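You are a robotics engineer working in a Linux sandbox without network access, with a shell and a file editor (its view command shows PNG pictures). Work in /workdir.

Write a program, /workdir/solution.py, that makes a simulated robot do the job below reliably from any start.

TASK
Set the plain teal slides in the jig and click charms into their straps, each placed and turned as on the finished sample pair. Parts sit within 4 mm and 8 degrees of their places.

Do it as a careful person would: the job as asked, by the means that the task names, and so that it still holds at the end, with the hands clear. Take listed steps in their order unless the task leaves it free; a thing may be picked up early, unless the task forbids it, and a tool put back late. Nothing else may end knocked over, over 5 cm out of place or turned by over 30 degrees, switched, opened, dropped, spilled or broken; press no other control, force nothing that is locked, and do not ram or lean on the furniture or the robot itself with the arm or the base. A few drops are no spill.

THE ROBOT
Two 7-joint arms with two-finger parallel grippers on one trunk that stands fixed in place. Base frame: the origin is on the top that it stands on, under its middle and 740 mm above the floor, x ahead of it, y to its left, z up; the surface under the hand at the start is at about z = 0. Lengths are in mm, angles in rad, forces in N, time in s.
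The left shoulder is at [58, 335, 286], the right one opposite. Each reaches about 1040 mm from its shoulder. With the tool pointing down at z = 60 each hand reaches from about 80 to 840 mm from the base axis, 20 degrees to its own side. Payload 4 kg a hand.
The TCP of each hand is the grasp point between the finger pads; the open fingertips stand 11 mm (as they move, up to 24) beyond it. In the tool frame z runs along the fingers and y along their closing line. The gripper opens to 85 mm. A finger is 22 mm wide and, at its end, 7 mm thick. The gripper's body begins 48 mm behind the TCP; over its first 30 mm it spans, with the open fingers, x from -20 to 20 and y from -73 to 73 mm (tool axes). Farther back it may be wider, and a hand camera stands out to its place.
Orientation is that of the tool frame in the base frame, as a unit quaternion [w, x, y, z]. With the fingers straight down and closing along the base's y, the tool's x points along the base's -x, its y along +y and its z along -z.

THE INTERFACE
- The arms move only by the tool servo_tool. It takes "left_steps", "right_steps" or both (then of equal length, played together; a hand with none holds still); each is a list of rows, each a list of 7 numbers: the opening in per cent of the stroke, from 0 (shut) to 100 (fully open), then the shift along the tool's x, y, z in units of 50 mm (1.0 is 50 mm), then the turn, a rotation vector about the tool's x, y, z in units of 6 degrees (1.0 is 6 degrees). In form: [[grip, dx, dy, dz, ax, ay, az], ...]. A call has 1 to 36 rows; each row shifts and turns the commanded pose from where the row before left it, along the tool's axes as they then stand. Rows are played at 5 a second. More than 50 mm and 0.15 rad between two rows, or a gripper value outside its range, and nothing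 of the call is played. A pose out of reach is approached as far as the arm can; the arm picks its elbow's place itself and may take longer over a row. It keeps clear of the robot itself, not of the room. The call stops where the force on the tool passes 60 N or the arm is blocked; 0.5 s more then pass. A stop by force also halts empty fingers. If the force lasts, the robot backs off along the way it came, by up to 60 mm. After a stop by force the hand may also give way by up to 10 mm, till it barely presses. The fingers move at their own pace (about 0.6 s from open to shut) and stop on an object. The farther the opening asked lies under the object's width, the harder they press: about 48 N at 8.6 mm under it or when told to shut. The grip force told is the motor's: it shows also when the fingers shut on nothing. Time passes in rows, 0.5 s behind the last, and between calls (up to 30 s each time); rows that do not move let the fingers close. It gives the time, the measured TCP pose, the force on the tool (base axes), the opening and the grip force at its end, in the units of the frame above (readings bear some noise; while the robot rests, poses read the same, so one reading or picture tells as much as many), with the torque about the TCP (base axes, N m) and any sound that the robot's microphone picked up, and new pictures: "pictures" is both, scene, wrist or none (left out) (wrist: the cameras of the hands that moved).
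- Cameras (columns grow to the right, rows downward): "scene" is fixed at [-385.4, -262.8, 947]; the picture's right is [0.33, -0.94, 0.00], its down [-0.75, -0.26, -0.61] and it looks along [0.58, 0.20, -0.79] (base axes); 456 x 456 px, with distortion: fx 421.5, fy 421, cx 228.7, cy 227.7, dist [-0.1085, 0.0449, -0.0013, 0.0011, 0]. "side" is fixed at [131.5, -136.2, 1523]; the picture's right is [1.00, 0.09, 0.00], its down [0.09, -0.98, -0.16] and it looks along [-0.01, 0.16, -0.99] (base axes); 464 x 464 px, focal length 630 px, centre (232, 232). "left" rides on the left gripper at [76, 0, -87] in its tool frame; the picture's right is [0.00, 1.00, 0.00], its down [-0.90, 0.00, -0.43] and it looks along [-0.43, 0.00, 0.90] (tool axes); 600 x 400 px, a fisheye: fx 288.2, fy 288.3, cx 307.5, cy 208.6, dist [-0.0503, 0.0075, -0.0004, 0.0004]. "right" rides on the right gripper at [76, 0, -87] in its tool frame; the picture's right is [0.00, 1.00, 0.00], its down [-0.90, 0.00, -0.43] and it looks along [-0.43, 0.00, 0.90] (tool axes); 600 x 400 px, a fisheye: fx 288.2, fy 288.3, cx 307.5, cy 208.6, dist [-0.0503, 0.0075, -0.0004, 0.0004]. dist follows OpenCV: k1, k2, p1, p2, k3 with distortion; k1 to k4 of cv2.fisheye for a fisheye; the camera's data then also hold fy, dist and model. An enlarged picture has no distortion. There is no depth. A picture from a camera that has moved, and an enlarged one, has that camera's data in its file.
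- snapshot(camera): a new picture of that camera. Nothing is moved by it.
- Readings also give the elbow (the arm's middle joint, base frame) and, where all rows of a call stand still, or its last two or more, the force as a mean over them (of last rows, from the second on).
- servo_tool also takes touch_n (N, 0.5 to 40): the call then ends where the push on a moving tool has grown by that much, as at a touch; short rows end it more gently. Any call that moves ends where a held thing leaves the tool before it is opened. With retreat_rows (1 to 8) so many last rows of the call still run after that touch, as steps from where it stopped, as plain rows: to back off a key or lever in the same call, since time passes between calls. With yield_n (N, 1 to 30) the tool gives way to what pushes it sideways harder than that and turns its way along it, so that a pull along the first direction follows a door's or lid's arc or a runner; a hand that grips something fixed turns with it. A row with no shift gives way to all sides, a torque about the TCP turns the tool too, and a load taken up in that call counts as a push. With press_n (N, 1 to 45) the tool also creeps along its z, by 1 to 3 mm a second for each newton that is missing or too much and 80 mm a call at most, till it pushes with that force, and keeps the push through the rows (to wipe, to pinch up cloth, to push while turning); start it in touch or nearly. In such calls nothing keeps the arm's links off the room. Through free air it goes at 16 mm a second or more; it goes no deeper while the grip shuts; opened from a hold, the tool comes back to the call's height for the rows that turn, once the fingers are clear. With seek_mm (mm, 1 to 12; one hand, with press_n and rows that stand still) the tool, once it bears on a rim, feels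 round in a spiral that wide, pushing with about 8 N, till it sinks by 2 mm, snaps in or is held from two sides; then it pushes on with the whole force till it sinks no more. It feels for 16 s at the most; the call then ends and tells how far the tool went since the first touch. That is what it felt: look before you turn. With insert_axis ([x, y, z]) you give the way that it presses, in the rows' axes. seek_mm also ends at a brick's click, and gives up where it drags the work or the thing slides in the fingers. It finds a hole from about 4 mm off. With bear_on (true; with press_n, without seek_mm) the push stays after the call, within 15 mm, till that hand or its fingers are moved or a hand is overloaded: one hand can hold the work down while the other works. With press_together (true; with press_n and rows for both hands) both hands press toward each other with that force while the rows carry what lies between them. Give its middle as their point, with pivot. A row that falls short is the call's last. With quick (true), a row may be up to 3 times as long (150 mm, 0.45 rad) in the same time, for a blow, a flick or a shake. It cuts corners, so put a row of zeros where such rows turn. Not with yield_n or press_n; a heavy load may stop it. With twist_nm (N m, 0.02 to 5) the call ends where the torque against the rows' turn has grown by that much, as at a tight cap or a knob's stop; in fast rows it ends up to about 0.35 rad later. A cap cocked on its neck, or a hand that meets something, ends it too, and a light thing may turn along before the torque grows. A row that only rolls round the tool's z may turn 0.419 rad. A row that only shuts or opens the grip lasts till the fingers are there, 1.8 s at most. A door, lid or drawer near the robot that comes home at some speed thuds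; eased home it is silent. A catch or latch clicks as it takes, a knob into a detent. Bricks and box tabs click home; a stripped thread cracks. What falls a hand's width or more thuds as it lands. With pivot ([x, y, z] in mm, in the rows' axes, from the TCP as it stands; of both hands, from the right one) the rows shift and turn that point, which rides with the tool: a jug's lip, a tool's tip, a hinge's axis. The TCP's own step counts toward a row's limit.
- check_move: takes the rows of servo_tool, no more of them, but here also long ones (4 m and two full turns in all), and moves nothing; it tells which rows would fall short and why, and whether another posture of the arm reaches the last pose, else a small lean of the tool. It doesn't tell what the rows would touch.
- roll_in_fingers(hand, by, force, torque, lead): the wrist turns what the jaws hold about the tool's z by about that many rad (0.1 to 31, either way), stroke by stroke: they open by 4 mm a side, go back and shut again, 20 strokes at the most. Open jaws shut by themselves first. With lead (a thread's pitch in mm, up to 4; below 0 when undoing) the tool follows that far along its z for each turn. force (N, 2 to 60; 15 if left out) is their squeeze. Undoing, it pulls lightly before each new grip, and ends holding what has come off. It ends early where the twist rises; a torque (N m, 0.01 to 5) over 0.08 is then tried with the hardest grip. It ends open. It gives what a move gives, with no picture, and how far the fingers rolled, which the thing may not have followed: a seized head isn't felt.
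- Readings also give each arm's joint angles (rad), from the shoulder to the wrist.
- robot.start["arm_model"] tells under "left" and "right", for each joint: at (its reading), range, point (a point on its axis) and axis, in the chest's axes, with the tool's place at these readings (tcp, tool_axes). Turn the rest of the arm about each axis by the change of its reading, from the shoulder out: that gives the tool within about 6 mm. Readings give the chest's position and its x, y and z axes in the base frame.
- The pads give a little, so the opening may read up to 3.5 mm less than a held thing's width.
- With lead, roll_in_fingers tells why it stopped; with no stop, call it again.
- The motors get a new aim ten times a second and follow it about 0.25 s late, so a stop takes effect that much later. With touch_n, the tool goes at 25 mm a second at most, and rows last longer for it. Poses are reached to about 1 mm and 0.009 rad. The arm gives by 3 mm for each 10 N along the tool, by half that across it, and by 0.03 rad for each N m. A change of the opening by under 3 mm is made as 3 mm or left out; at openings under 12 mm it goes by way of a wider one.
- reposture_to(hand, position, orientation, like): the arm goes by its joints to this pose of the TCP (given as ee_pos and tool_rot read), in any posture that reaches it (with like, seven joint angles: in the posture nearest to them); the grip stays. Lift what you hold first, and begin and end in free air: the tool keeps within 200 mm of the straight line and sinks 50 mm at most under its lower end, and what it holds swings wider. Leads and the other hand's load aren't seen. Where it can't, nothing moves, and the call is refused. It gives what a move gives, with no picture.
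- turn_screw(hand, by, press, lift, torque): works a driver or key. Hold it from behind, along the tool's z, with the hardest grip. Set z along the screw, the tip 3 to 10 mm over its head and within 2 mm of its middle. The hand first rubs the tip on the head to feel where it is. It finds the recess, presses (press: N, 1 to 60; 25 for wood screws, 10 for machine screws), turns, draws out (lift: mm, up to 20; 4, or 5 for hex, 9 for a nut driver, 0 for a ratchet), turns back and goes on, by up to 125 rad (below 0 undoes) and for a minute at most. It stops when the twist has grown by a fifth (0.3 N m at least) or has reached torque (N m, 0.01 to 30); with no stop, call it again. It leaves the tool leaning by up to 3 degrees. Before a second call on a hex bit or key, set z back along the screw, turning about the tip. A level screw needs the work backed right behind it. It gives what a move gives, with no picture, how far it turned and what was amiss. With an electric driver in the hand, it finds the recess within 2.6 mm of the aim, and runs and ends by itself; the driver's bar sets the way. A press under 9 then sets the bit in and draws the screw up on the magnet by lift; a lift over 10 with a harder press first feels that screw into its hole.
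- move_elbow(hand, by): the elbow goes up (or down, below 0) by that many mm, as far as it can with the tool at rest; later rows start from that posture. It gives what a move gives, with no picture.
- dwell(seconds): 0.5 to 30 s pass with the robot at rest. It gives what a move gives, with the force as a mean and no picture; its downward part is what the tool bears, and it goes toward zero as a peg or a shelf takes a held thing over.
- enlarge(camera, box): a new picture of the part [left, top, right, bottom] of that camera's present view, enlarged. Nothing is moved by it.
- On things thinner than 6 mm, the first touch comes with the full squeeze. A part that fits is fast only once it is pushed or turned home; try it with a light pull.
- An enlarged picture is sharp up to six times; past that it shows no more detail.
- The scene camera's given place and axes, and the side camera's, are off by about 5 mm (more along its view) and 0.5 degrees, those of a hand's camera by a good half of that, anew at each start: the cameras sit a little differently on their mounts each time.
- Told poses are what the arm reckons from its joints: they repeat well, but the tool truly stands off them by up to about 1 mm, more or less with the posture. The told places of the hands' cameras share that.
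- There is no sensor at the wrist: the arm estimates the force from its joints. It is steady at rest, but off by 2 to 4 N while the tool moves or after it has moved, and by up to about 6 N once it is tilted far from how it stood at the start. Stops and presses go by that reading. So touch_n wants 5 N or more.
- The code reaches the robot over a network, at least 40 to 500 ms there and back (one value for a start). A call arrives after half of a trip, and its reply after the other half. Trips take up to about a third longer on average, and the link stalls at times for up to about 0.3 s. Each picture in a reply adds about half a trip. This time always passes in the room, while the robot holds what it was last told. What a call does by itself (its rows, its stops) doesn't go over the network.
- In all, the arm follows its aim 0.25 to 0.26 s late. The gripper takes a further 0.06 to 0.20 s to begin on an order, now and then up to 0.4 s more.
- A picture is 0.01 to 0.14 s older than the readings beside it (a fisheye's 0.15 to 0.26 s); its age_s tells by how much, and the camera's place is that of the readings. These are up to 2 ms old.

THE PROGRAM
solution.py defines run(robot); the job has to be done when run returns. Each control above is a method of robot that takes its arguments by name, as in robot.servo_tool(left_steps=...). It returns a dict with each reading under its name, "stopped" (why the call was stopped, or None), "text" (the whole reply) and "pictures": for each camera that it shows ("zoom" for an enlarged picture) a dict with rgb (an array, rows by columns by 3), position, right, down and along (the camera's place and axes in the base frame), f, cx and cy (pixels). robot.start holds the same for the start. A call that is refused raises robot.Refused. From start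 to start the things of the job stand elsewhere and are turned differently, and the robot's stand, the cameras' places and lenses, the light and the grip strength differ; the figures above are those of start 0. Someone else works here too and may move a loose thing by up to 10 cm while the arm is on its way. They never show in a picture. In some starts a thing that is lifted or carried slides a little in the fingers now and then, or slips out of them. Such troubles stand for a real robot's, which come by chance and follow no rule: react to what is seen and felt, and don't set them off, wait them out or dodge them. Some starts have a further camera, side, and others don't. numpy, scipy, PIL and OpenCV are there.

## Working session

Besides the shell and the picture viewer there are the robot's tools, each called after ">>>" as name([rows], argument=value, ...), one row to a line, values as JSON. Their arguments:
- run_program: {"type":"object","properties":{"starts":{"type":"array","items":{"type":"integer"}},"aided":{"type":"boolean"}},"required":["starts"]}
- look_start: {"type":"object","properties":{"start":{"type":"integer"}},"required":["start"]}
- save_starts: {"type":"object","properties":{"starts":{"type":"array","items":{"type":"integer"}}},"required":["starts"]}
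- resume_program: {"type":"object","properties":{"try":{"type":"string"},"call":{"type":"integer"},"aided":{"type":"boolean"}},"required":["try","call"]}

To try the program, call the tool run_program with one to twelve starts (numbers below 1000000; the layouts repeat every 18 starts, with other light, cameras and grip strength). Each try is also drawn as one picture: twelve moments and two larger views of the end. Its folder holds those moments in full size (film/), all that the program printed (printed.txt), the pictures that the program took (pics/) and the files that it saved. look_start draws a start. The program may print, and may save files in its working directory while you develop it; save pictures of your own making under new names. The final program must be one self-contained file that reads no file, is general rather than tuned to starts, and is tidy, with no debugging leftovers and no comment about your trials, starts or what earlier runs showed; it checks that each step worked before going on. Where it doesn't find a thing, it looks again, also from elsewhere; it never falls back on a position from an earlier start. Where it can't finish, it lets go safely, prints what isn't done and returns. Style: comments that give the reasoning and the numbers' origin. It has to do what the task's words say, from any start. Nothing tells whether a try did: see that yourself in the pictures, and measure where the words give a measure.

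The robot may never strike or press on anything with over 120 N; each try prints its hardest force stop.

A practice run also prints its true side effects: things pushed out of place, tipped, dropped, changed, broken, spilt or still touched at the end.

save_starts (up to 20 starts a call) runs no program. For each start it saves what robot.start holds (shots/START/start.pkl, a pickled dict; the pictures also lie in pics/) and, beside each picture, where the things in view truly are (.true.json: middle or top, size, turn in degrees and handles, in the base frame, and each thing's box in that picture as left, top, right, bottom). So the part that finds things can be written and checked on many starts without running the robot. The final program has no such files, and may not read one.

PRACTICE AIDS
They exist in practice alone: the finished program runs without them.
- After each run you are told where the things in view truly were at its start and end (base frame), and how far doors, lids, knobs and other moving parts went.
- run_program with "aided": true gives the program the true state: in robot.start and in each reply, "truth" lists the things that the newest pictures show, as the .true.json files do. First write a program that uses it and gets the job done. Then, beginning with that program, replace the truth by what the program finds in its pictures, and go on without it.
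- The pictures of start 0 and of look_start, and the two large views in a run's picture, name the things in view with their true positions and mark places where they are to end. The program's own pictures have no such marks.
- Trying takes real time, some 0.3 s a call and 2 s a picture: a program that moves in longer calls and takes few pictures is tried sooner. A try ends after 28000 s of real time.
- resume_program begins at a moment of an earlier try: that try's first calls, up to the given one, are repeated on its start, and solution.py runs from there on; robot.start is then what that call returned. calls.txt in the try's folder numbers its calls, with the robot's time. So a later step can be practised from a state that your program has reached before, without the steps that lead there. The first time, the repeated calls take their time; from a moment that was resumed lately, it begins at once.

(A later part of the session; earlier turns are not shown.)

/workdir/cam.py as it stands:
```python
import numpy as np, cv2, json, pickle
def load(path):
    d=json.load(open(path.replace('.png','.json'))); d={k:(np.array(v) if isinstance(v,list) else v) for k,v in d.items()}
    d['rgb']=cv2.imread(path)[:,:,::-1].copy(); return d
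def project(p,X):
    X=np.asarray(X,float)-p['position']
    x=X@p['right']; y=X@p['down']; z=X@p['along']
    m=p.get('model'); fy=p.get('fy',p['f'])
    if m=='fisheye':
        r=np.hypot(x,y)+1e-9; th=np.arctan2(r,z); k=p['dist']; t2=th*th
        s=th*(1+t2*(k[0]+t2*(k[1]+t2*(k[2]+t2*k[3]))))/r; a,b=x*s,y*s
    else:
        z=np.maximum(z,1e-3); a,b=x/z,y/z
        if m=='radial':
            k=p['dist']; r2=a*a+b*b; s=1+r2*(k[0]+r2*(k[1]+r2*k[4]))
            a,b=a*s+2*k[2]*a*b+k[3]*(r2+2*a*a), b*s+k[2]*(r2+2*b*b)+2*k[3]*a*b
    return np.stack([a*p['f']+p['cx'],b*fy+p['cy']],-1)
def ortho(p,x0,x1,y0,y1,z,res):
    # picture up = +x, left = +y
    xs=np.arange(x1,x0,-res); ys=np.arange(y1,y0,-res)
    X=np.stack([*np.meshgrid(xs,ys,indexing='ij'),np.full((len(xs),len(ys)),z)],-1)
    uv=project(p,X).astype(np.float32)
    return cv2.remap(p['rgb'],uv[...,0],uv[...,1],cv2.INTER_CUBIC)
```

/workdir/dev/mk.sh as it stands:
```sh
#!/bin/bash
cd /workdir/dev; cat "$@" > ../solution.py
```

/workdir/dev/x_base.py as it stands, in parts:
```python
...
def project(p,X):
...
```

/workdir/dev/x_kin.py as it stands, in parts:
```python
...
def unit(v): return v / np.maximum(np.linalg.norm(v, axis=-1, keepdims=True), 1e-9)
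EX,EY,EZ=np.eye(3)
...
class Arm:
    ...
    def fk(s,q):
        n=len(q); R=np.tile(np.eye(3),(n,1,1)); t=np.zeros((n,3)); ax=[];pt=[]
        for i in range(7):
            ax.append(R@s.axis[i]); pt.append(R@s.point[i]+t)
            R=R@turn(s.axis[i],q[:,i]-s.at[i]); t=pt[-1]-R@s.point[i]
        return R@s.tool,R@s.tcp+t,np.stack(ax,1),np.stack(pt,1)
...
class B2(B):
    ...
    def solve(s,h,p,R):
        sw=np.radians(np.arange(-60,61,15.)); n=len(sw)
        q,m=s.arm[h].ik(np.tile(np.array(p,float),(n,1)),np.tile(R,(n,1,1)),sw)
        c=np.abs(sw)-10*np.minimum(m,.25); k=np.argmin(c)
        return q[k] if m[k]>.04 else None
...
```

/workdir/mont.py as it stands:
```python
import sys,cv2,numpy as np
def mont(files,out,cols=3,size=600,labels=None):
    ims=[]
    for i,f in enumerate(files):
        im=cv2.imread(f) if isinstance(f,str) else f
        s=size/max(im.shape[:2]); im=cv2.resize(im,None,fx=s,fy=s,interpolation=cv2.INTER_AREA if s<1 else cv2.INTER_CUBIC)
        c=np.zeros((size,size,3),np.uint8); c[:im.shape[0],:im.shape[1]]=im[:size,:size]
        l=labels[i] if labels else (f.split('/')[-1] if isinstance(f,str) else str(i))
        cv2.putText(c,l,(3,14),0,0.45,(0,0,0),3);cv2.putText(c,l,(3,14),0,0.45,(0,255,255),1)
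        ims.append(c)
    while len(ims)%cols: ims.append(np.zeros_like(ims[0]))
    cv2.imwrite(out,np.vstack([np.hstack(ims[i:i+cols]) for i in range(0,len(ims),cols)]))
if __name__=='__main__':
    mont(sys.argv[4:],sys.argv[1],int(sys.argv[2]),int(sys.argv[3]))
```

View /tmp/m1.png

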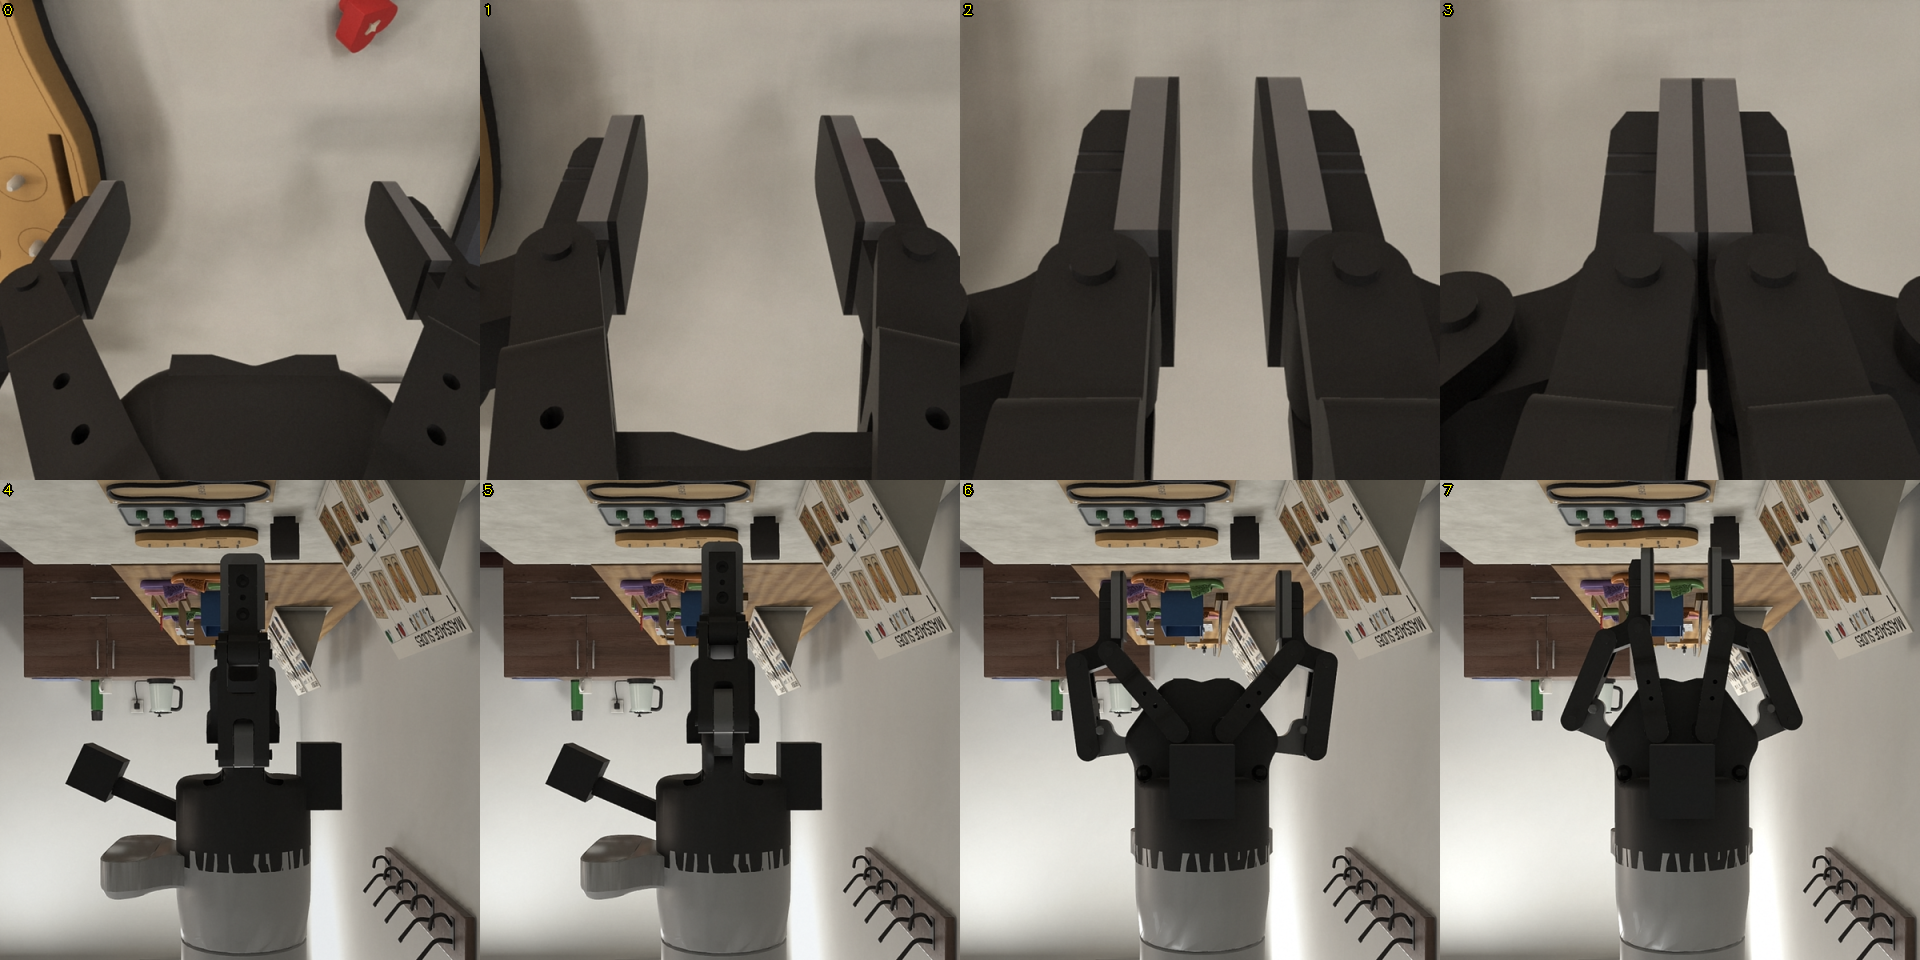

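View /tmp/m2.png

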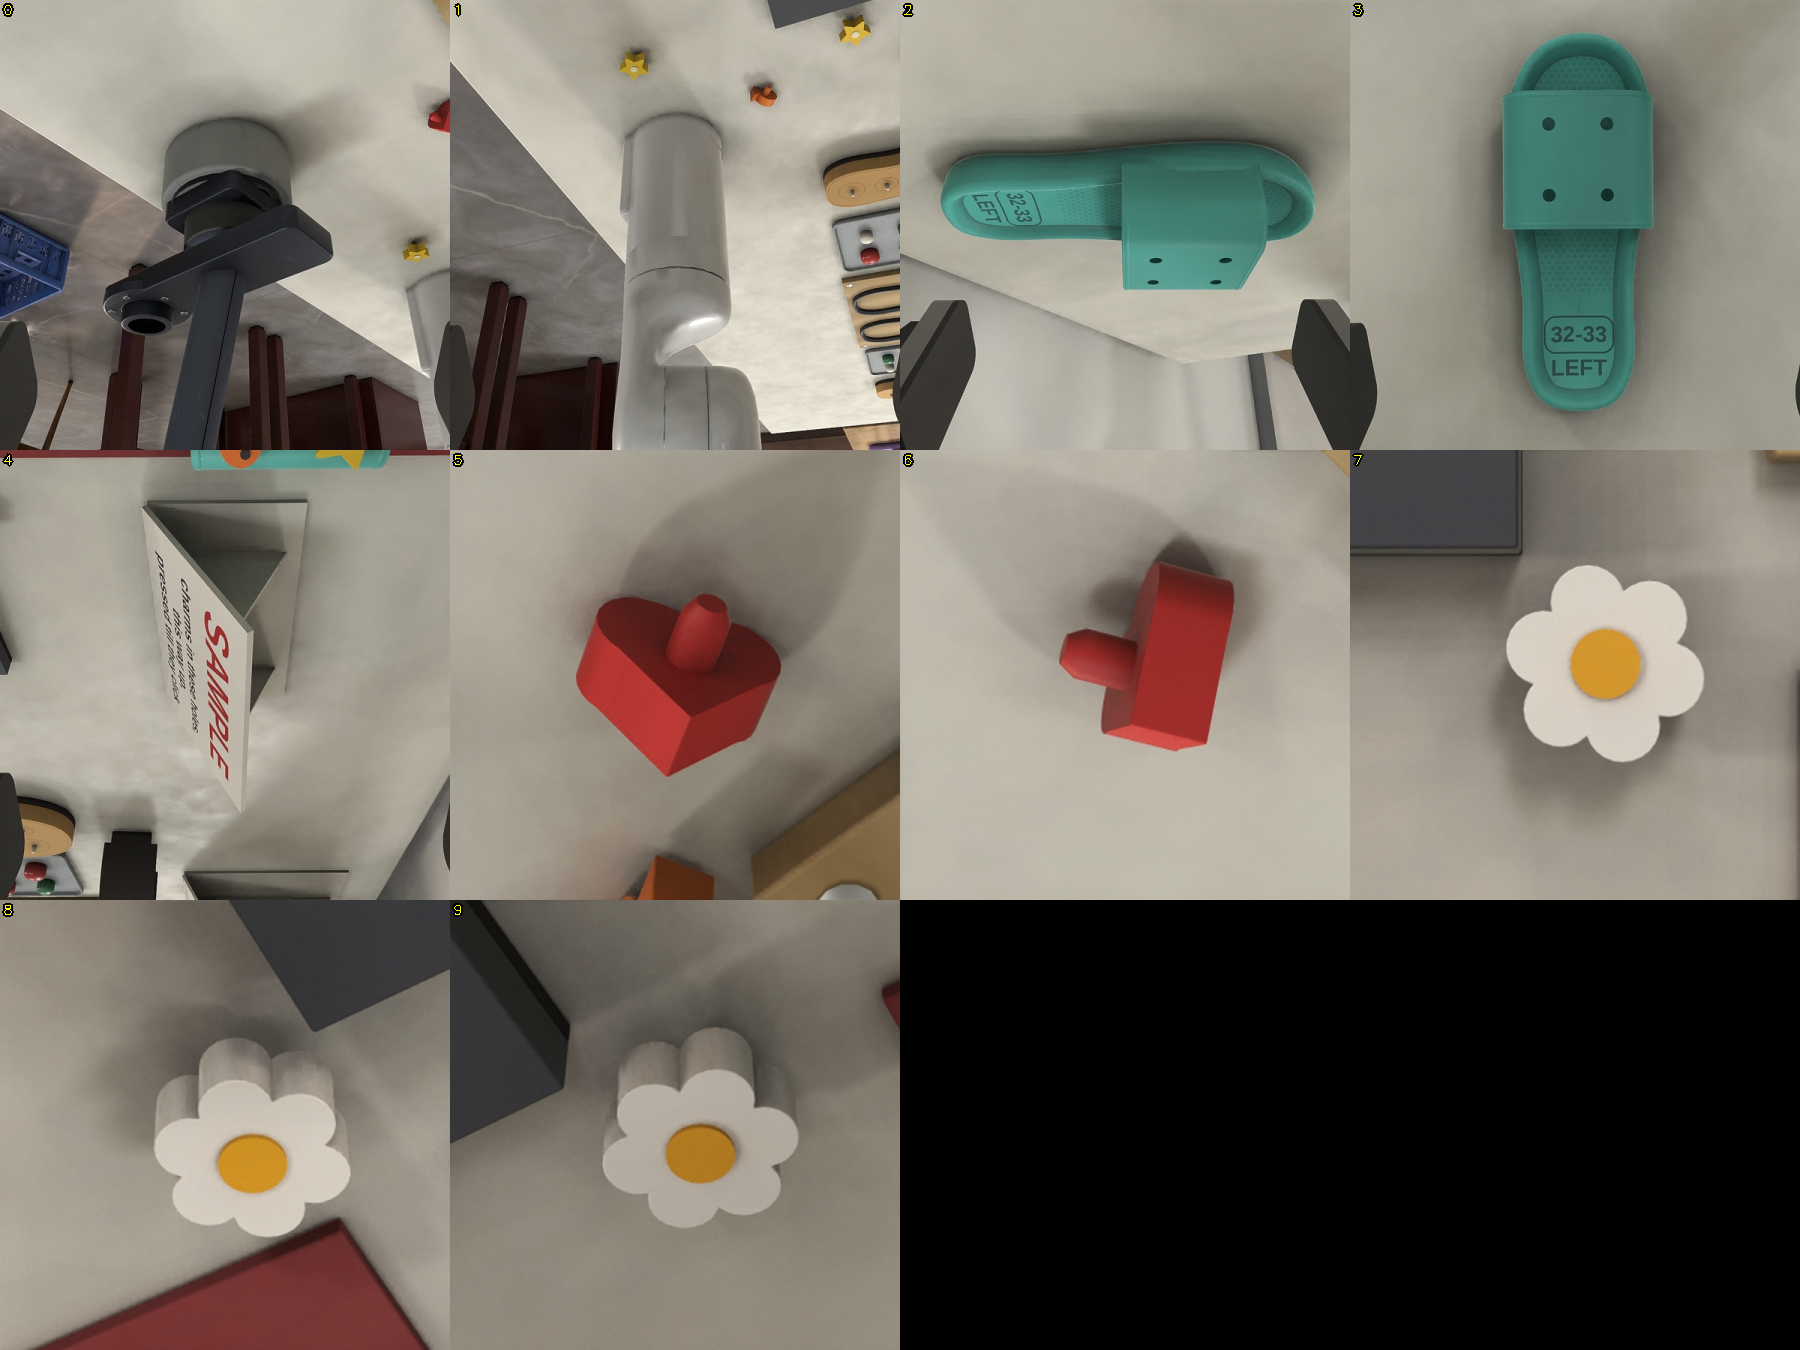

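```bash
cd /workdir; cat > /tmp/a.py <<'E'
import sys; sys.path.insert(0,'/workdir')
exec(open('dev/x_base.py').read()); exec(open('dev/x_kin.py').read())
np.set_printoptions(precision=2,suppress=True,linewidth=150)
L=pickle.load(open('runs/004_start0/log.pkl','rb'))
st=pickle.load(open('shots/0/start.pkl','rb'))
def swivel(a,q):
    R,p,ax,pt=a.fk(q[None]); w=pt[0,5]-a.shoulder; u=unit(w); up=unit(EZ-u*u[2]); e=pt[0,3]-a.shoulder
    return np.degrees(np.arctan2(e@np.cross(u,up),e@up))
for i in range(1,len(L)):
    p0,p1=L[i-1],L[i]
    if p0['hand']!=p1['hand']: continue
    a=Arm(st['arm_model'][p0['hand']],np.array(st['chest position']))
    q=np.array(p0['q']); rv=Rot.from_matrix(p0['R'].T@p1['R']).as_rotvec()
    for s in np.linspace(0,1,60):
        p=p0['t']+(p1['t']-p0['t'])*s; R=p0['R']@Rot.from_rotvec(rv*s).as_matrix()
        for _ in range(2):
            Rq,pq,ax,pt=a.fk(q[None])
            err=np.hstack([(p-pq[0])/300,Rot.from_matrix(R@Rq[0].T).as_rotvec()])
            J=np.concatenate([np.cross(ax[0],pq-pt[0])/300,ax[0]],1).T
            q=q+np.linalg.pinv(J)@err
    print(i,p0['hand'],'sw0 %.0f  minnorm %.0f  actual %.0f'%(swivel(a,np.array(p0['q'])),swivel(a,q),swivel(a,np.array(p1['q']))),np.array(p1['q']))
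E
python3 /tmp/a.py
cat > /tmp/b.py <<'E'
import sys; sys.path.insert(0,'/workdir')
from cam import *
L=pickle.load(open('runs/005_start0/log.pkl','rb'))
def plane(p,o,u,v,ur,vr,res):
    us=np.arange(ur[0],ur[1],res); vs=np.arange(vr[0],vr[1],res)
    X=np.array(o)+us[None,:,None]*np.array(u)+vs[:,None,None]*np.array(v)
    uv=project(p,X).astype(np.float32); im=cv2.remap(p['rgb'],uv[...,0],uv[...,1],cv2.INTER_CUBIC)[:,:,::-1].copy()
    im=(255*(im/255.)**.55).astype(np.uint8)
    for a in range(-200,200,20):
        x=int((a-ur[0])/res); y=int((a-vr[0])/res)
        cv2.line(im,(x,0),(x,2000),(0,200,255),1); cv2.line(im,(0,y),(2000,y),(0,200,255),1)
        cv2.putText(im,str(a),(x+2,12),0,.4,(0,0,255)); cv2.putText(im,str(a),(2,y-2),0,.4,(0,0,255))
    return im
ims=[plane(L[4],[400,-100,300],[-1,0,0],[0,0,-1],(-70,110),(-190,30),.3),plane(L[6],[400,-100,300],[-1,0,0],[0,0,-1],(-85,85),(-190,30),.3),plane(L[7],[400,-100,300],[-1,0,0],[0,0,-1],(-85,85),(-190,30),.3)]
cv2.imwrite('/tmp/m1.png',np.hstack(ims))
E
python3 /tmp/b.py
```

```text
1 right sw0 23  minnorm 37  actual 37 [-0.49  0.54 -1.44  2.23  0.67  0.96  2.59]
2 right sw0 37  minnorm 54  actual 69 [-0.49  0.95 -1.75  2.19  0.96  1.35  3.03]
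3 right sw0 69  minnorm 76  actual 116 [-0.2   1.5  -2.22  2.15  1.11  2.05  3.06]
4 right sw0 116  minnorm 141  actual 134 [-0.76  1.75 -2.36  2.37  1.14  1.8   3.04]
5 right sw0 134  minnorm 85  actual 77 [-0.1   1.16 -1.63  1.78  0.89  1.76  2.22]
6 right sw0 77  minnorm 43  actual 36 [ 0.07  0.5  -1.51  2.53  1.13  0.98  0.8 ]
7 right sw0 36  minnorm 44  actual 44 [-0.27  0.65 -1.44  2.14  0.76  1.06  0.78]
8 right sw0 44  minnorm 33  actual 33 [-0.19  0.53 -1.2   2.08  0.62  0.95  0.23]
9 right sw0 33  minnorm 36  actual 36 [ 0.67  0.63 -1.11  1.97  0.8   1.42  0.19]
10 right sw0 36  minnorm 60  actual 62 [-0.3   0.95 -1.52  2.23  1.08  1.18  1.33]
11 right sw0 62  minnorm 57  actual 55 [-0.36  0.83 -1.5   2.53  1.32  1.03  1.04]
12 right sw0 55  minnorm 69  actual 73 [-0.7   1.2  -1.51  2.17  1.03  1.37  1.77]
13 right sw0 73  minnorm 82  actual 82 [-0.31  1.28 -1.66  2.37  1.18  1.65  2.66]
14 right sw0 82  minnorm 153  actual 55 [-1.11  0.91 -1.37  2.47  1.1   0.71  0.48]
15 right sw0 55  minnorm 53  actual 63 [-1.01  0.98 -1.5   2.53  1.25  0.88  0.39]
16 right sw0 63  minnorm 77  actual 77 [-0.55  1.23 -1.58  2.27  1.03  1.33  1.5 ]
17 right sw0 77  minnorm 85  actual 85 [-0.06  1.31 -1.69  2.38  1.13  1.65  2.4 ]
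18 right sw0 85  minnorm 90  actual 74 [ 0.01  1.13 -1.6   2.53  1.21  1.48  2.87]
20 left sw0 -32  minnorm -40  actual -40 [ 0.61  0.82 -0.94  1.44  0.68  1.23  2.3 ]
21 left sw0 -40  minnorm -49  actual -49 [ 0.51  0.91 -1.11  1.44  0.82  1.3   3.04]
22 left sw0 -49  minnorm -53  actual -110 [ 0.53  1.49 -2.02  1.41  1.56  2.02  3.06]
23 left sw0 -110  minnorm -122  actual -108 [ 0.09  1.56 -1.99  2.03  1.6   1.58  2.59]
24 left sw0 -108  minnorm -95  actual -76 [ 0.76  1.27 -1.38  0.67  1.02  1.96  2.45]
25 left sw0 -76  minnorm -50  actual -26 [ 1.12  0.75 -0.65  1.62  0.98  1.16  0.96]
26 left sw0 -26  minnorm -31  actual -31 [ 0.81  0.83 -0.69  1.25  0.52  1.24  0.85]
27 left sw0 -31  minnorm -39  actual -38 [ 0.68  0.92 -0.83  1.4   0.71  1.14  1.53]
28 left sw0 -38  minnorm -55  actual -44 [ 0.31  1.26 -0.65  0.19  0.46  2.04  2.66]
29 left sw0 -44  minnorm -45  actual -45 [ 0.31  1.27 -0.65  0.18  0.46  2.05  2.67]
30 left sw0 -45  minnorm -33  actual -30 [ 0.17  0.69 -0.76  1.44  0.12  1.47  2.24]
31 left sw0 -30  minnorm -12  actual -9 [ 0.86  0.27 -0.49  2.2   0.59  0.72  1.36]
32 left sw0 -9  minnorm -7  actual -18 [-0.39  0.33 -0.89  1.9   0.04  1.42  2.6 ]
```

View /tmp/m1.png

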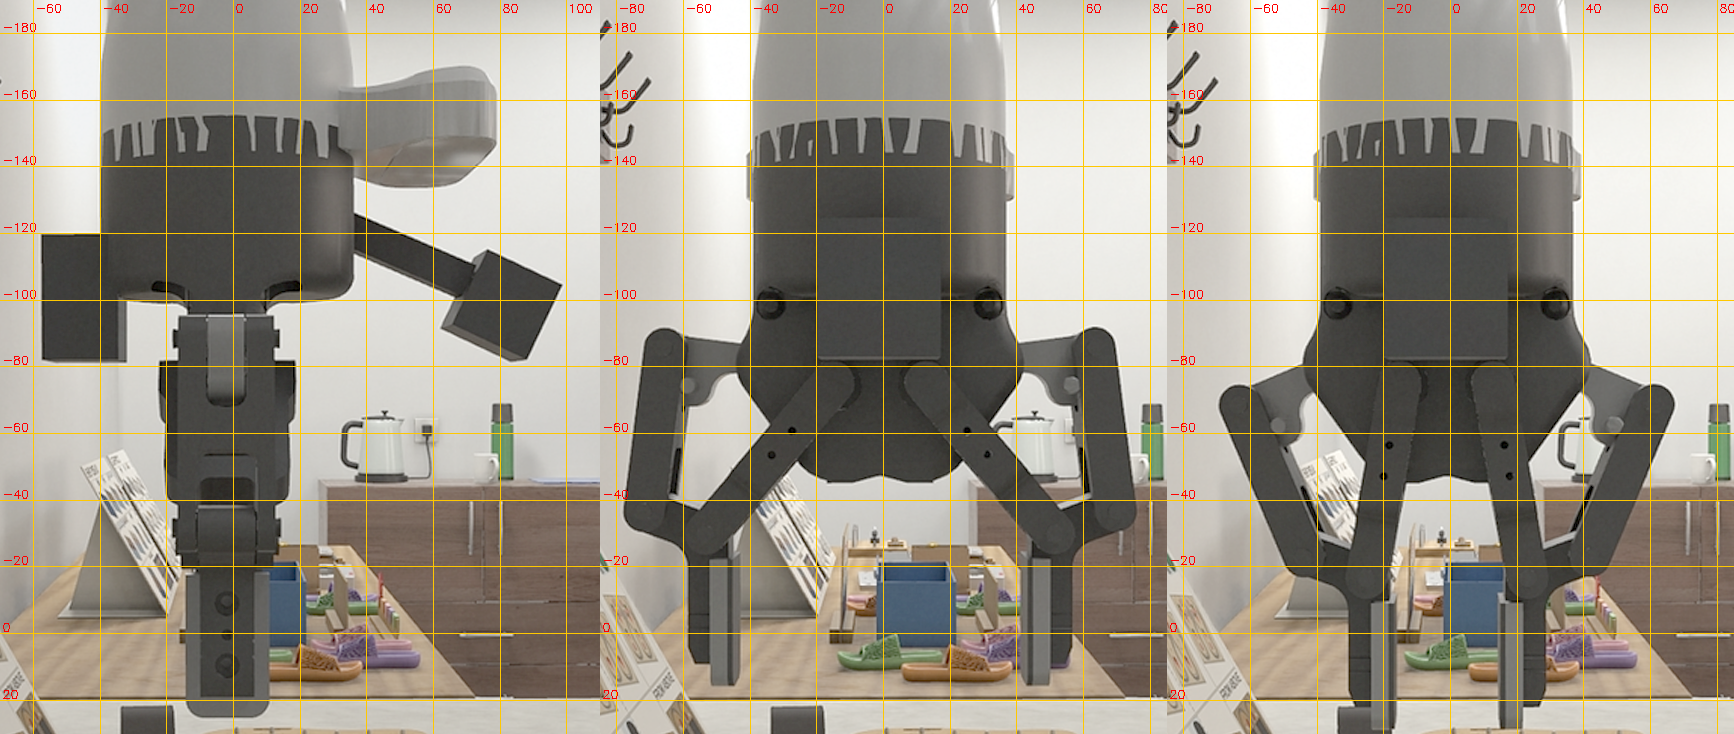

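```bash
cd /workdir; cp /tmp/he_*.pkl dev/; cat >> cam.py <<'E'
from scipy.spatial.transform import Rotation as Rot
def cor(p,x=None):
    if x is None: x=pickle.load(open(f"/workdir/dev/he_{p['hand']}.pkl",'rb'))
    Rc=np.stack([p['right'],p['down'],p['along']],1)
    Rn=Rc@Rot.from_rotvec(x[3:6]/100).as_matrix()
    return dict(p,position=p['position']+p['R']@x[:3],right=Rn[:,0],down=Rn[:,1],along=Rn[:,2])
def plane(p,o,u,v,ur,vr,res,grid=20,gamma=1):
    us=np.arange(ur[0],ur[1],res); vs=np.arange(vr[0],vr[1],res)
    X=np.array(o)+us[None,:,None]*np.array(u)+vs[:,None,None]*np.array(v)
    uv=project(p,X).astype(np.float32); im=cv2.remap(p['rgb'],uv[...,0],uv[...,1],cv2.INTER_CUBIC)[:,:,::-1].copy()
    im=(255*(im/255.)**gamma).astype(np.uint8)
    if grid:
      for a in range(-1000,1000,grid):
        x=int(round((a-ur[0])/res)); y=int(round((a-vr[0])/res))
        if 0<=x<im.shape[1]: im[::3,x]=(255,0,255); cv2.putText(im,str(a),(x+2,12),0,.35,(0,0,255))
        if 0<=y<im.shape[0]: im[y,::3]=(255,0,255); cv2.putText(im,str(a),(2,y-2),0,.35,(0,0,255))
    return im
def ray(p,uv):
    d=p['along']+p['right']*(uv[0]-p['cx'])/p['f']+p['down']*(uv[1]-p['cy'])/p['f']; return d/np.linalg.norm(d)
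def tri(obs):
    A=0;b=0
    for p,uv in obs:
        d=ray(p,uv); M=np.eye(3)-np.outer(d,d); A=A+M; b=b+M@p['position']
    return np.linalg.solve(A,b)
def atz(p,uv,z):
    d=ray(p,uv); return p['position']+d*(z-p['position'][2])/d[2]
E
cat > /tmp/b.py <<'E'
import sys; sys.path.insert(0,'/workdir')
from cam import *
np.set_printoptions(precision=1,suppress=True)
L4=[cor(p) for p in pickle.load(open('runs/004_start0/log.pkl','rb'))]
L5=[cor(p) for p in pickle.load(open('runs/005_start0/log.pkl','rb'))]
a,b=L4[30],L4[31]
print('screw',tri([(a,(538,523)),(b,(482,435))]),tri([(a,(72,524)),(b,(122,434))]))
print('text',tri([(a,(367,343)),(b,(360,334))]))
print('corner',tri([(a,(556,541)),(b,(496,444))]))
print('rim toe out',tri([(a,(416,534)),(b,(391,444))]),'heel out',tri([(a,(430,39)),(b,(442,45))]),'heel in',tri([(a,(430,56)),(b,(442,65))]))
p=L5[11]
print('holes',[atz(p,np.array(u)*600/450,59) for u in[(198.5,124),(257,124),(199,195),(257.5,195)]])
yaw=np.radians(146); u=np.array([np.cos(yaw),np.sin(yaw),0]); v=np.array([-np.sin(yaw),np.cos(yaw),0])
ims=[plane(a,[315,45,12],[0,-1,0],[-1,0,0],(-125,125),(-130,130),.33),plane(p,[387,458,59],u,-v,(-50,50),(-130,130),.33,10),plane(p,[387,458,14],u,-v,(-50,50),(-130,130),.33,10)]
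s=plane(L5[10],np.array([387,458,0])+u*42,[0,0,1],-v,(-10,70),(-130,130),.33,10); ims.append(s)
s=plane(L5[10],np.array([387,458,0])-u*42,[0,0,1],-v,(-10,70),(-130,130),.33,10); ims.append(s)
cv2.imwrite('/tmp/m1.png',np.hstack(ims))
p=L5[12]; k=600/450
for nm,uv in dict(foot_front=(148,51),foot_back=(307,50),far_back=(286,243)).items(): print(nm,atz(p,np.array(uv)*k,1))
for uv in [(143,57),(252,180),(247,181)]:
    d=ray(p,np.array(uv)*k); print('edge',p['position']+d*(-95-p['position'][1])/d[1])
p=L5[8]
for z in (0,): print([atz(p,np.array(uv)*k,z) for uv in[(228,117),(163,160),(292,165)]])
print(p['position'])
p=L5[9]; print([atz(p,np.array(uv)*k,0) for uv in[(228,113),(182,135),(272,140)]])
E
python3 /tmp/b.py
```

```text
screw [423.2 153.8   8.2] [421.1 -67.2   8. ]
text [336.6  73.5   8.5]
corner [431.6 163.1   8.7]
rim toe out [426.3  96.5  12.2] heel out [195.5  98.3  12.2] heel in [202.7  99.1  10.4]
holes [array([371.1, 407. ,  59. ]), array([346.6, 423.8,  59. ]), array([391.2, 436.8,  59. ]), array([366.8, 453.6,  59. ])]
foot_front [546.  -93.4   1. ]
foot_back [625.3 -94.3   1. ]
far_back [ 625.6 -252.     1. ]
edge [543.5 -95.    3.7]
edge [594.5 -95.   89.3]
edge [592.4 -95.   89.9]
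[array([33.6, 38.4,  0. ]), array([-36.8,  36.2,   0. ]), array([ 38.3, -36.9,   0. ])]
[219.6 262.3 294.5]
[array([  77.8, -287.7,    0. ]), array([  23.9, -299.5,    0. ]), array([ 106.4, -339.6,    0. ])]
```

View /tmp/m1.png

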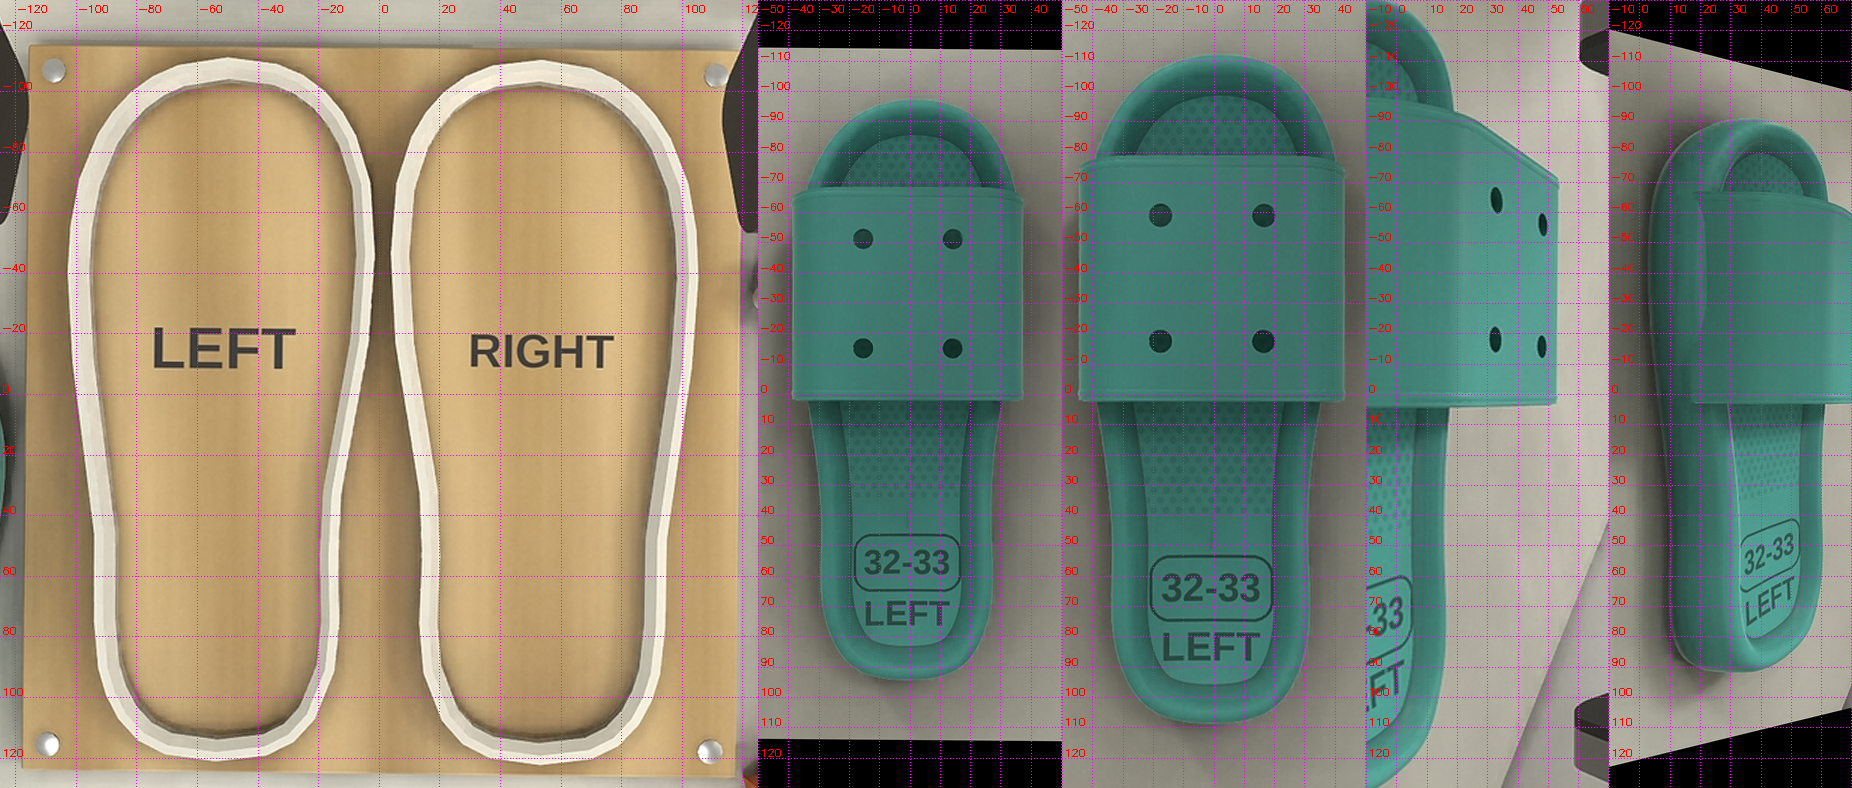

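```bash
cd /workdir; cat > dev/p1_geom.py <<'E'
import cv2
import numpy as np
from scipy.spatial.transform import Rotation

# ---------------------------------------------------------------------------------------------
# Geometry.  Lengths are in mm.  A pose is a 4 x 4 matrix; most helpers also take stacks of them.
# ---------------------------------------------------------------------------------------------

EX, EY, EZ = np.eye(3)
rad, deg = np.radians, np.degrees


def norm(v):
    return np.linalg.norm(v, axis=-1)


def unit(v):
    return v / np.maximum(norm(v), 1e-9)[..., None]


def turn(axis, angle):
    """Rotation matrices about one axis."""
    K = np.cross(np.eye(3), unit(np.asarray(axis, float)))
    a = np.asarray(angle, float)[..., None, None]
    return np.eye(3) + np.sin(a) * K + (1 - np.cos(a)) * (K @ K)


def pose_of(R=np.eye(3), p=(0, 0, 0)):
    p = np.asarray(p, float)
    T = np.zeros(np.broadcast_shapes(R.shape[:-2], p.shape[:-1]) + (4, 4))
    T[..., :3, :3], T[..., :3, 3], T[..., 3, 3] = R, p, 1
    return T


def shift(x, y, z):
    return pose_of(p=(x, y, z))


def flat_pose(x, y, z, yaw):
    return pose_of(turn(EZ, yaw), (x, y, z))


def rot(T):
    return T[..., :3, :3]


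def pos(T):
    return T[..., :3, 3]


def inv(T):
    return np.linalg.inv(T)


def carry(T, points):
    """Points (n x 3) taken from a pose's own frame to the frame that it is given in."""
    return points @ np.swapaxes(rot(T), -1, -2) + pos(T)[..., None, :]


def moved(T, by):
    return pose_of(rot(T), pos(T) + by)


def rotvec(R):
    return Rotation.from_matrix(R).as_rotvec()


def from_rotvec(v):
    return Rotation.from_rotvec(v).as_matrix()


def yaw_of(T):
    return np.arctan2(T[..., 1, 0], T[..., 0, 0])


def wrap(angle, period=2 * np.pi):
    return (angle + period / 2) % period - period / 2


def grid(*axes):
    return np.stack(np.meshgrid(*axes, indexing="ij"), -1).reshape(-1, len(axes))


def at_height(xy, z):
    return np.column_stack([xy, np.broadcast_to(z, len(xy))])


def circle(radius, centre=(0, 0), n=48):
    a = np.arange(n) * 2 * np.pi / n
    return np.column_stack([np.cos(a), np.sin(a)]) * radius + centre


def along(line, step, closed=True):
    """Evenly spaced points on a polyline, and its direction at each."""
    line = np.asarray(line, float)
    if closed:
        line = np.vstack([line, line[:1]])
    run = np.r_[0, np.cumsum(norm(np.diff(line, axis=0)))]
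    n = max(1, round(run[-1] / step))
    s = (np.arange(n) + 0.5) * run[-1] / n

    def point(at):
        return np.column_stack([np.interp(at, run, c) for c in line.T])

    return point(s), unit(point(s + step / 4) - point(s - step / 4))


def edges_of(lines, step, closed=True):
    """Several polylines as one array of rows [x, y, z, direction]."""
    return np.vstack([np.hstack(along(line, step, closed)) for line in lines])


def box_distance(points, low, high):
    """Signed distance of points from an axis-parallel box."""
    d = np.maximum(np.asarray(low) - points, points - np.asarray(high))
    return norm(np.maximum(d, 0)) + np.minimum(d.max(-1), 0)


E
cat > dev/p3_vision.py <<'E'
# ---------------------------------------------------------------------------------------------
# Pictures
# ---------------------------------------------------------------------------------------------

def camera_pose(picture):
    axes = np.column_stack([picture[k] for k in ("right", "down", "along")])
    return pose_of(Rotation.from_matrix(axes).as_matrix(), picture["position"])


class View:
    """An enlarged (so undistorted) picture, with the pose of the camera that took it."""

    def __init__(self, picture, pose):
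        self.rgb = cv2.GaussianBlur(picture["rgb"].astype(np.float32), (0, 0), 0.7)
        self.f, self.centre = picture["f"], np.array([picture["cx"], picture["cy"]]) - 0.5
        self.pose = pose

    @property
    def eye(self):
        return pos(self.pose)

    def pixel(self, points):
        local = (points - self.eye) @ rot(self.pose)
        return local[..., :2] / np.maximum(local[..., 2:], 1e-3) * self.f + self.centre

    def shows(self, points):
        uv = self.pixel(points)
        return np.all((uv > 2) & (uv < np.array(self.rgb.shape[1::-1]) - 3), -1)

    def colours(self, points):
        """The picture's colours at a two-dimensional array of points."""
        uv = self.pixel(points).astype(np.float32)
        return cv2.remap(self.rgb, uv[..., 0], uv[..., 1], cv2.INTER_LINEAR,
                         borderMode=cv2.BORDER_REPLICATE)


def find_edges(view, points, directions, reach):
    """Looks across each expected edge for a step in colour, up to reach mm away.

    Returns the direction searched, the step's offset along it, and its contrast in grey levels.
    """
    across = unit(np.cross(points - view.eye, directions))
    pixel = np.median(norm(points - view.eye)) / view.f
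    step = max(reach / 10, 0.7 * pixel)
    n = max(3, round(reach / step))
    s = np.arange(-n - 1, n + 2) * step
    line = points[:, None] + across[:, None] * s[:, None]
    profile = sum(view.colours(line + directions[:, None] * k * step) for k in (-1.5, 0, 1.5)) / 3
    contrast = norm(profile[:, 2:] - profile[:, :-2]) / 3 ** 0.5
    peak = (contrast[:, 1:-1] >= contrast[:, :-2]) & (contrast[:, 1:-1] >= contrast[:, 2:])
    nearness = np.exp(-(s[2:-2] / (n * step)) ** 2)
    k = np.argmax(peak * contrast[:, 1:-1] / (contrast[:, 1:-1] + 15) * nearness, 1) + 1
    i = np.arange(len(points))
    a, b, c = contrast[i, k - 1], contrast[i, k], contrast[i, k + 1]
    offset = s[k + 1] + step * np.clip((c - a) / np.maximum(4 * b - 2 * a - 2 * c, 1e-6), -1, 1)
    return across, offset, b * peak[i, k - 1] * view.shows(points)


def fit_pose(edges, views, pose, reaches, doubt=(20, 1.0), prior=None):
    """Moves a pose until the thing's edges lie on those in the pictures.

    edges(view, pose) gives the edges that this view should show, in the thing's frame.  The
    search narrows by reaches (mm).  doubt is how far the prior pose may be off (mm, rad; one
    number each, or one per axis).  Returns the pose and the share of the edges that was found.
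    """
    prior = pose if prior is None else prior
    stiffness = np.r_[np.ones(3) / np.square(doubt[0]), np.ones(3) / np.square(doubt[1])]
    share = 0.0
    for reach in reaches:
        rows, offsets, weights = [], [], []
        for view in views:
            e = edges(view, pose)
            if len(e) < 4:
                continue
            points = carry(pose, e[:, :3])
            across, offset, contrast = find_edges(view, points, e[:, 3:] @ rot(pose).T, reach)
            rows.append(np.hstack([across, np.cross(points - pos(pose), across)]))
            offsets.append(offset)
            weights.append(contrast ** 2 / (contrast ** 2 + 5 ** 2))    # grain gives 1 to 3 levels
        if not rows:
            return pose, 0.0
        J, b, w0 = np.vstack(rows), np.concatenate(offsets), np.concatenate(weights)
        back = np.r_[pos(prior) - pos(pose), rotvec(rot(prior) @ rot(pose).T)]
        x = np.zeros(6)
        for scale in reach * np.array([0.8, 0.4, 0.3]):
            w = w0 / (1 + ((b - J @ x) / scale) ** 2) ** 2 / max(scale, 0.3) ** 2
            x = np.linalg.solve(J.T * w @ J + np.diag(stiffness), J.T @ (w * b) + stiffness * back)
        share = np.mean((w0 > 0.4) & (np.abs(b - J @ x) < reach / 2))
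        pose = pose_of(from_rotvec(x[3:]) @ rot(pose), pos(pose) + x[:3])
    return pose, share


E
cat > dev/dbg.py <<'E'
import sys,pickle,json,glob,os,time
sys.path.insert(0,'/workdir')
from mont import mont
np.set_printoptions(precision=2,suppress=True,linewidth=170)
def draw(view,e,pose,col=(0,255,0),im=None,gamma=1):
    if im is None: im=np.ascontiguousarray((255*(np.clip(view.rgb,0,255)/255)**gamma).astype(np.uint8)[:,:,::-1])
    for u in view.pixel(carry(pose,e[:,:3])): 
        if np.abs(u).max()<3000: cv2.circle(im,(int(u[0]*16),int(u[1]*16)),18,col,-1,cv2.LINE_AA,4)
    return im
def lib(*names):
    for n in names: exec(open(f'/workdir/dev/{n}.py').read(),globals())
E
cat > /tmp/a.py <<'E'
exec(open('/workdir/dev/p1_geom.py').read()); exec(open('/workdir/dev/dbg.py').read()); lib('p3_vision')
from scipy.optimize import least_squares
L=pickle.load(open('runs/005_start0/log.pkl','rb'))[:3]
def tip(gap): return 11-44+np.sqrt(57.5**2-(37-(85-gap)/2)**2)
def lines(gap,P):
    h=gap/2;T=tip(gap);out=[]
    for s in(-1,1):
        out+=[[(11,s*(h+P[0]),T-36),(11,s*(h+P[0]),T-6)],[(11,s*(h+P[1]),T-36),(11,s*(h+P[1]),T-12)],
          [(11,s*(h+2),T-P[2]),(11,s*(h+6.5),T-P[2])],[(11-P[3],s*(h+1.5),T-P[4]),(11-P[3],s*(h+6.5),T-P[4])],
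          [(-11,s*(h+P[5]),T-34),(-11,s*(h+P[5]),T-6)]]
    return out
P=[1.15,7.5,37.5,1,1.5,0]
vs=[]
for p in L:
    v=View(p,inv(pose_of(p['R'],p['t']))@camera_pose(p)); v.gap=p['gap']; vs.append(v)
x=pickle.load(open('dev/he_right.pkl','rb'))
C=vs[0].pose; Ct=pose_of(rot(C)@from_rotvec(x[3:]/100),pos(C)+x[:3]); T0=C@inv(Ct)
E=lambda v,T: edges_of(lines(v.gap,P),1,False)
ims=[]
for use in ([0],[1],[2],[0,1,2]):
    T,sh=fit_pose(E,[vs[i] for i in use],T0,[1,.7,.5,.4,.3,.3])
    Cn=inv(T)@C; print(use,sh,pos(Cn)-pos(C),deg(rotvec(rot(C).T@rot(Cn))))
    for i in use:
        r=[]
        for l in lines(vs[i].gap,P):
            e=edges_of([l],1,False); a,o,c=find_edges(vs[i],carry(T,e[:,:3]),e[:,3:]@rot(T).T,.5); r.append(np.median(o))
        print('   ',np.array(r))
ims=[draw(v,E(v,T),T,gamma=.6) for v in vs]
mont(ims,'/tmp/m1.png',3,600)
E
python3 /tmp/a.py
```

```text
[0] 0.42857142857142855 [ 0.21 -4.91 -3.23] [ 0.14  0.84 -0.36]
    [ 0.24  0.   -0.03 -0.12 -0.6   0.1   0.01  0.   -0.01 -0.12]
[1] 0.532967032967033 [ 3.17 -6.02 -2.06] [-1.47  1.19 -1.18]
    [ 0.19 -0.09 -0.01  0.19 -0.31 -0.    0.04 -0.12  0.    0.  ]
[2] 0.5054945054945055 [ 3.25 -5.34 -3.35] [-1.09  0.88 -1.27]
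    [ 0.37  0.01  0.   -0.36 -0.23 -0.    0.03 -0.34 -0.01  0.01]
[0, 1, 2] 0.34798534798534797 [ 0.15 -6.8  -3.42] [ 0.2   1.78 -0.51]
    [ 0.22  0.04  0.03 -0.16 -0.36  0.15  0.12  0.24  0.    0.17]
    [ 0.21  0.06 -0.   -0.11 -0.17 -0.07 -0.13  0.02 -0.12 -0.16]
    [ 0.18  0.1  -0.   -0.02 -0.18 -0.16  0.04  0.01 -0.07 -0.1 ]
```

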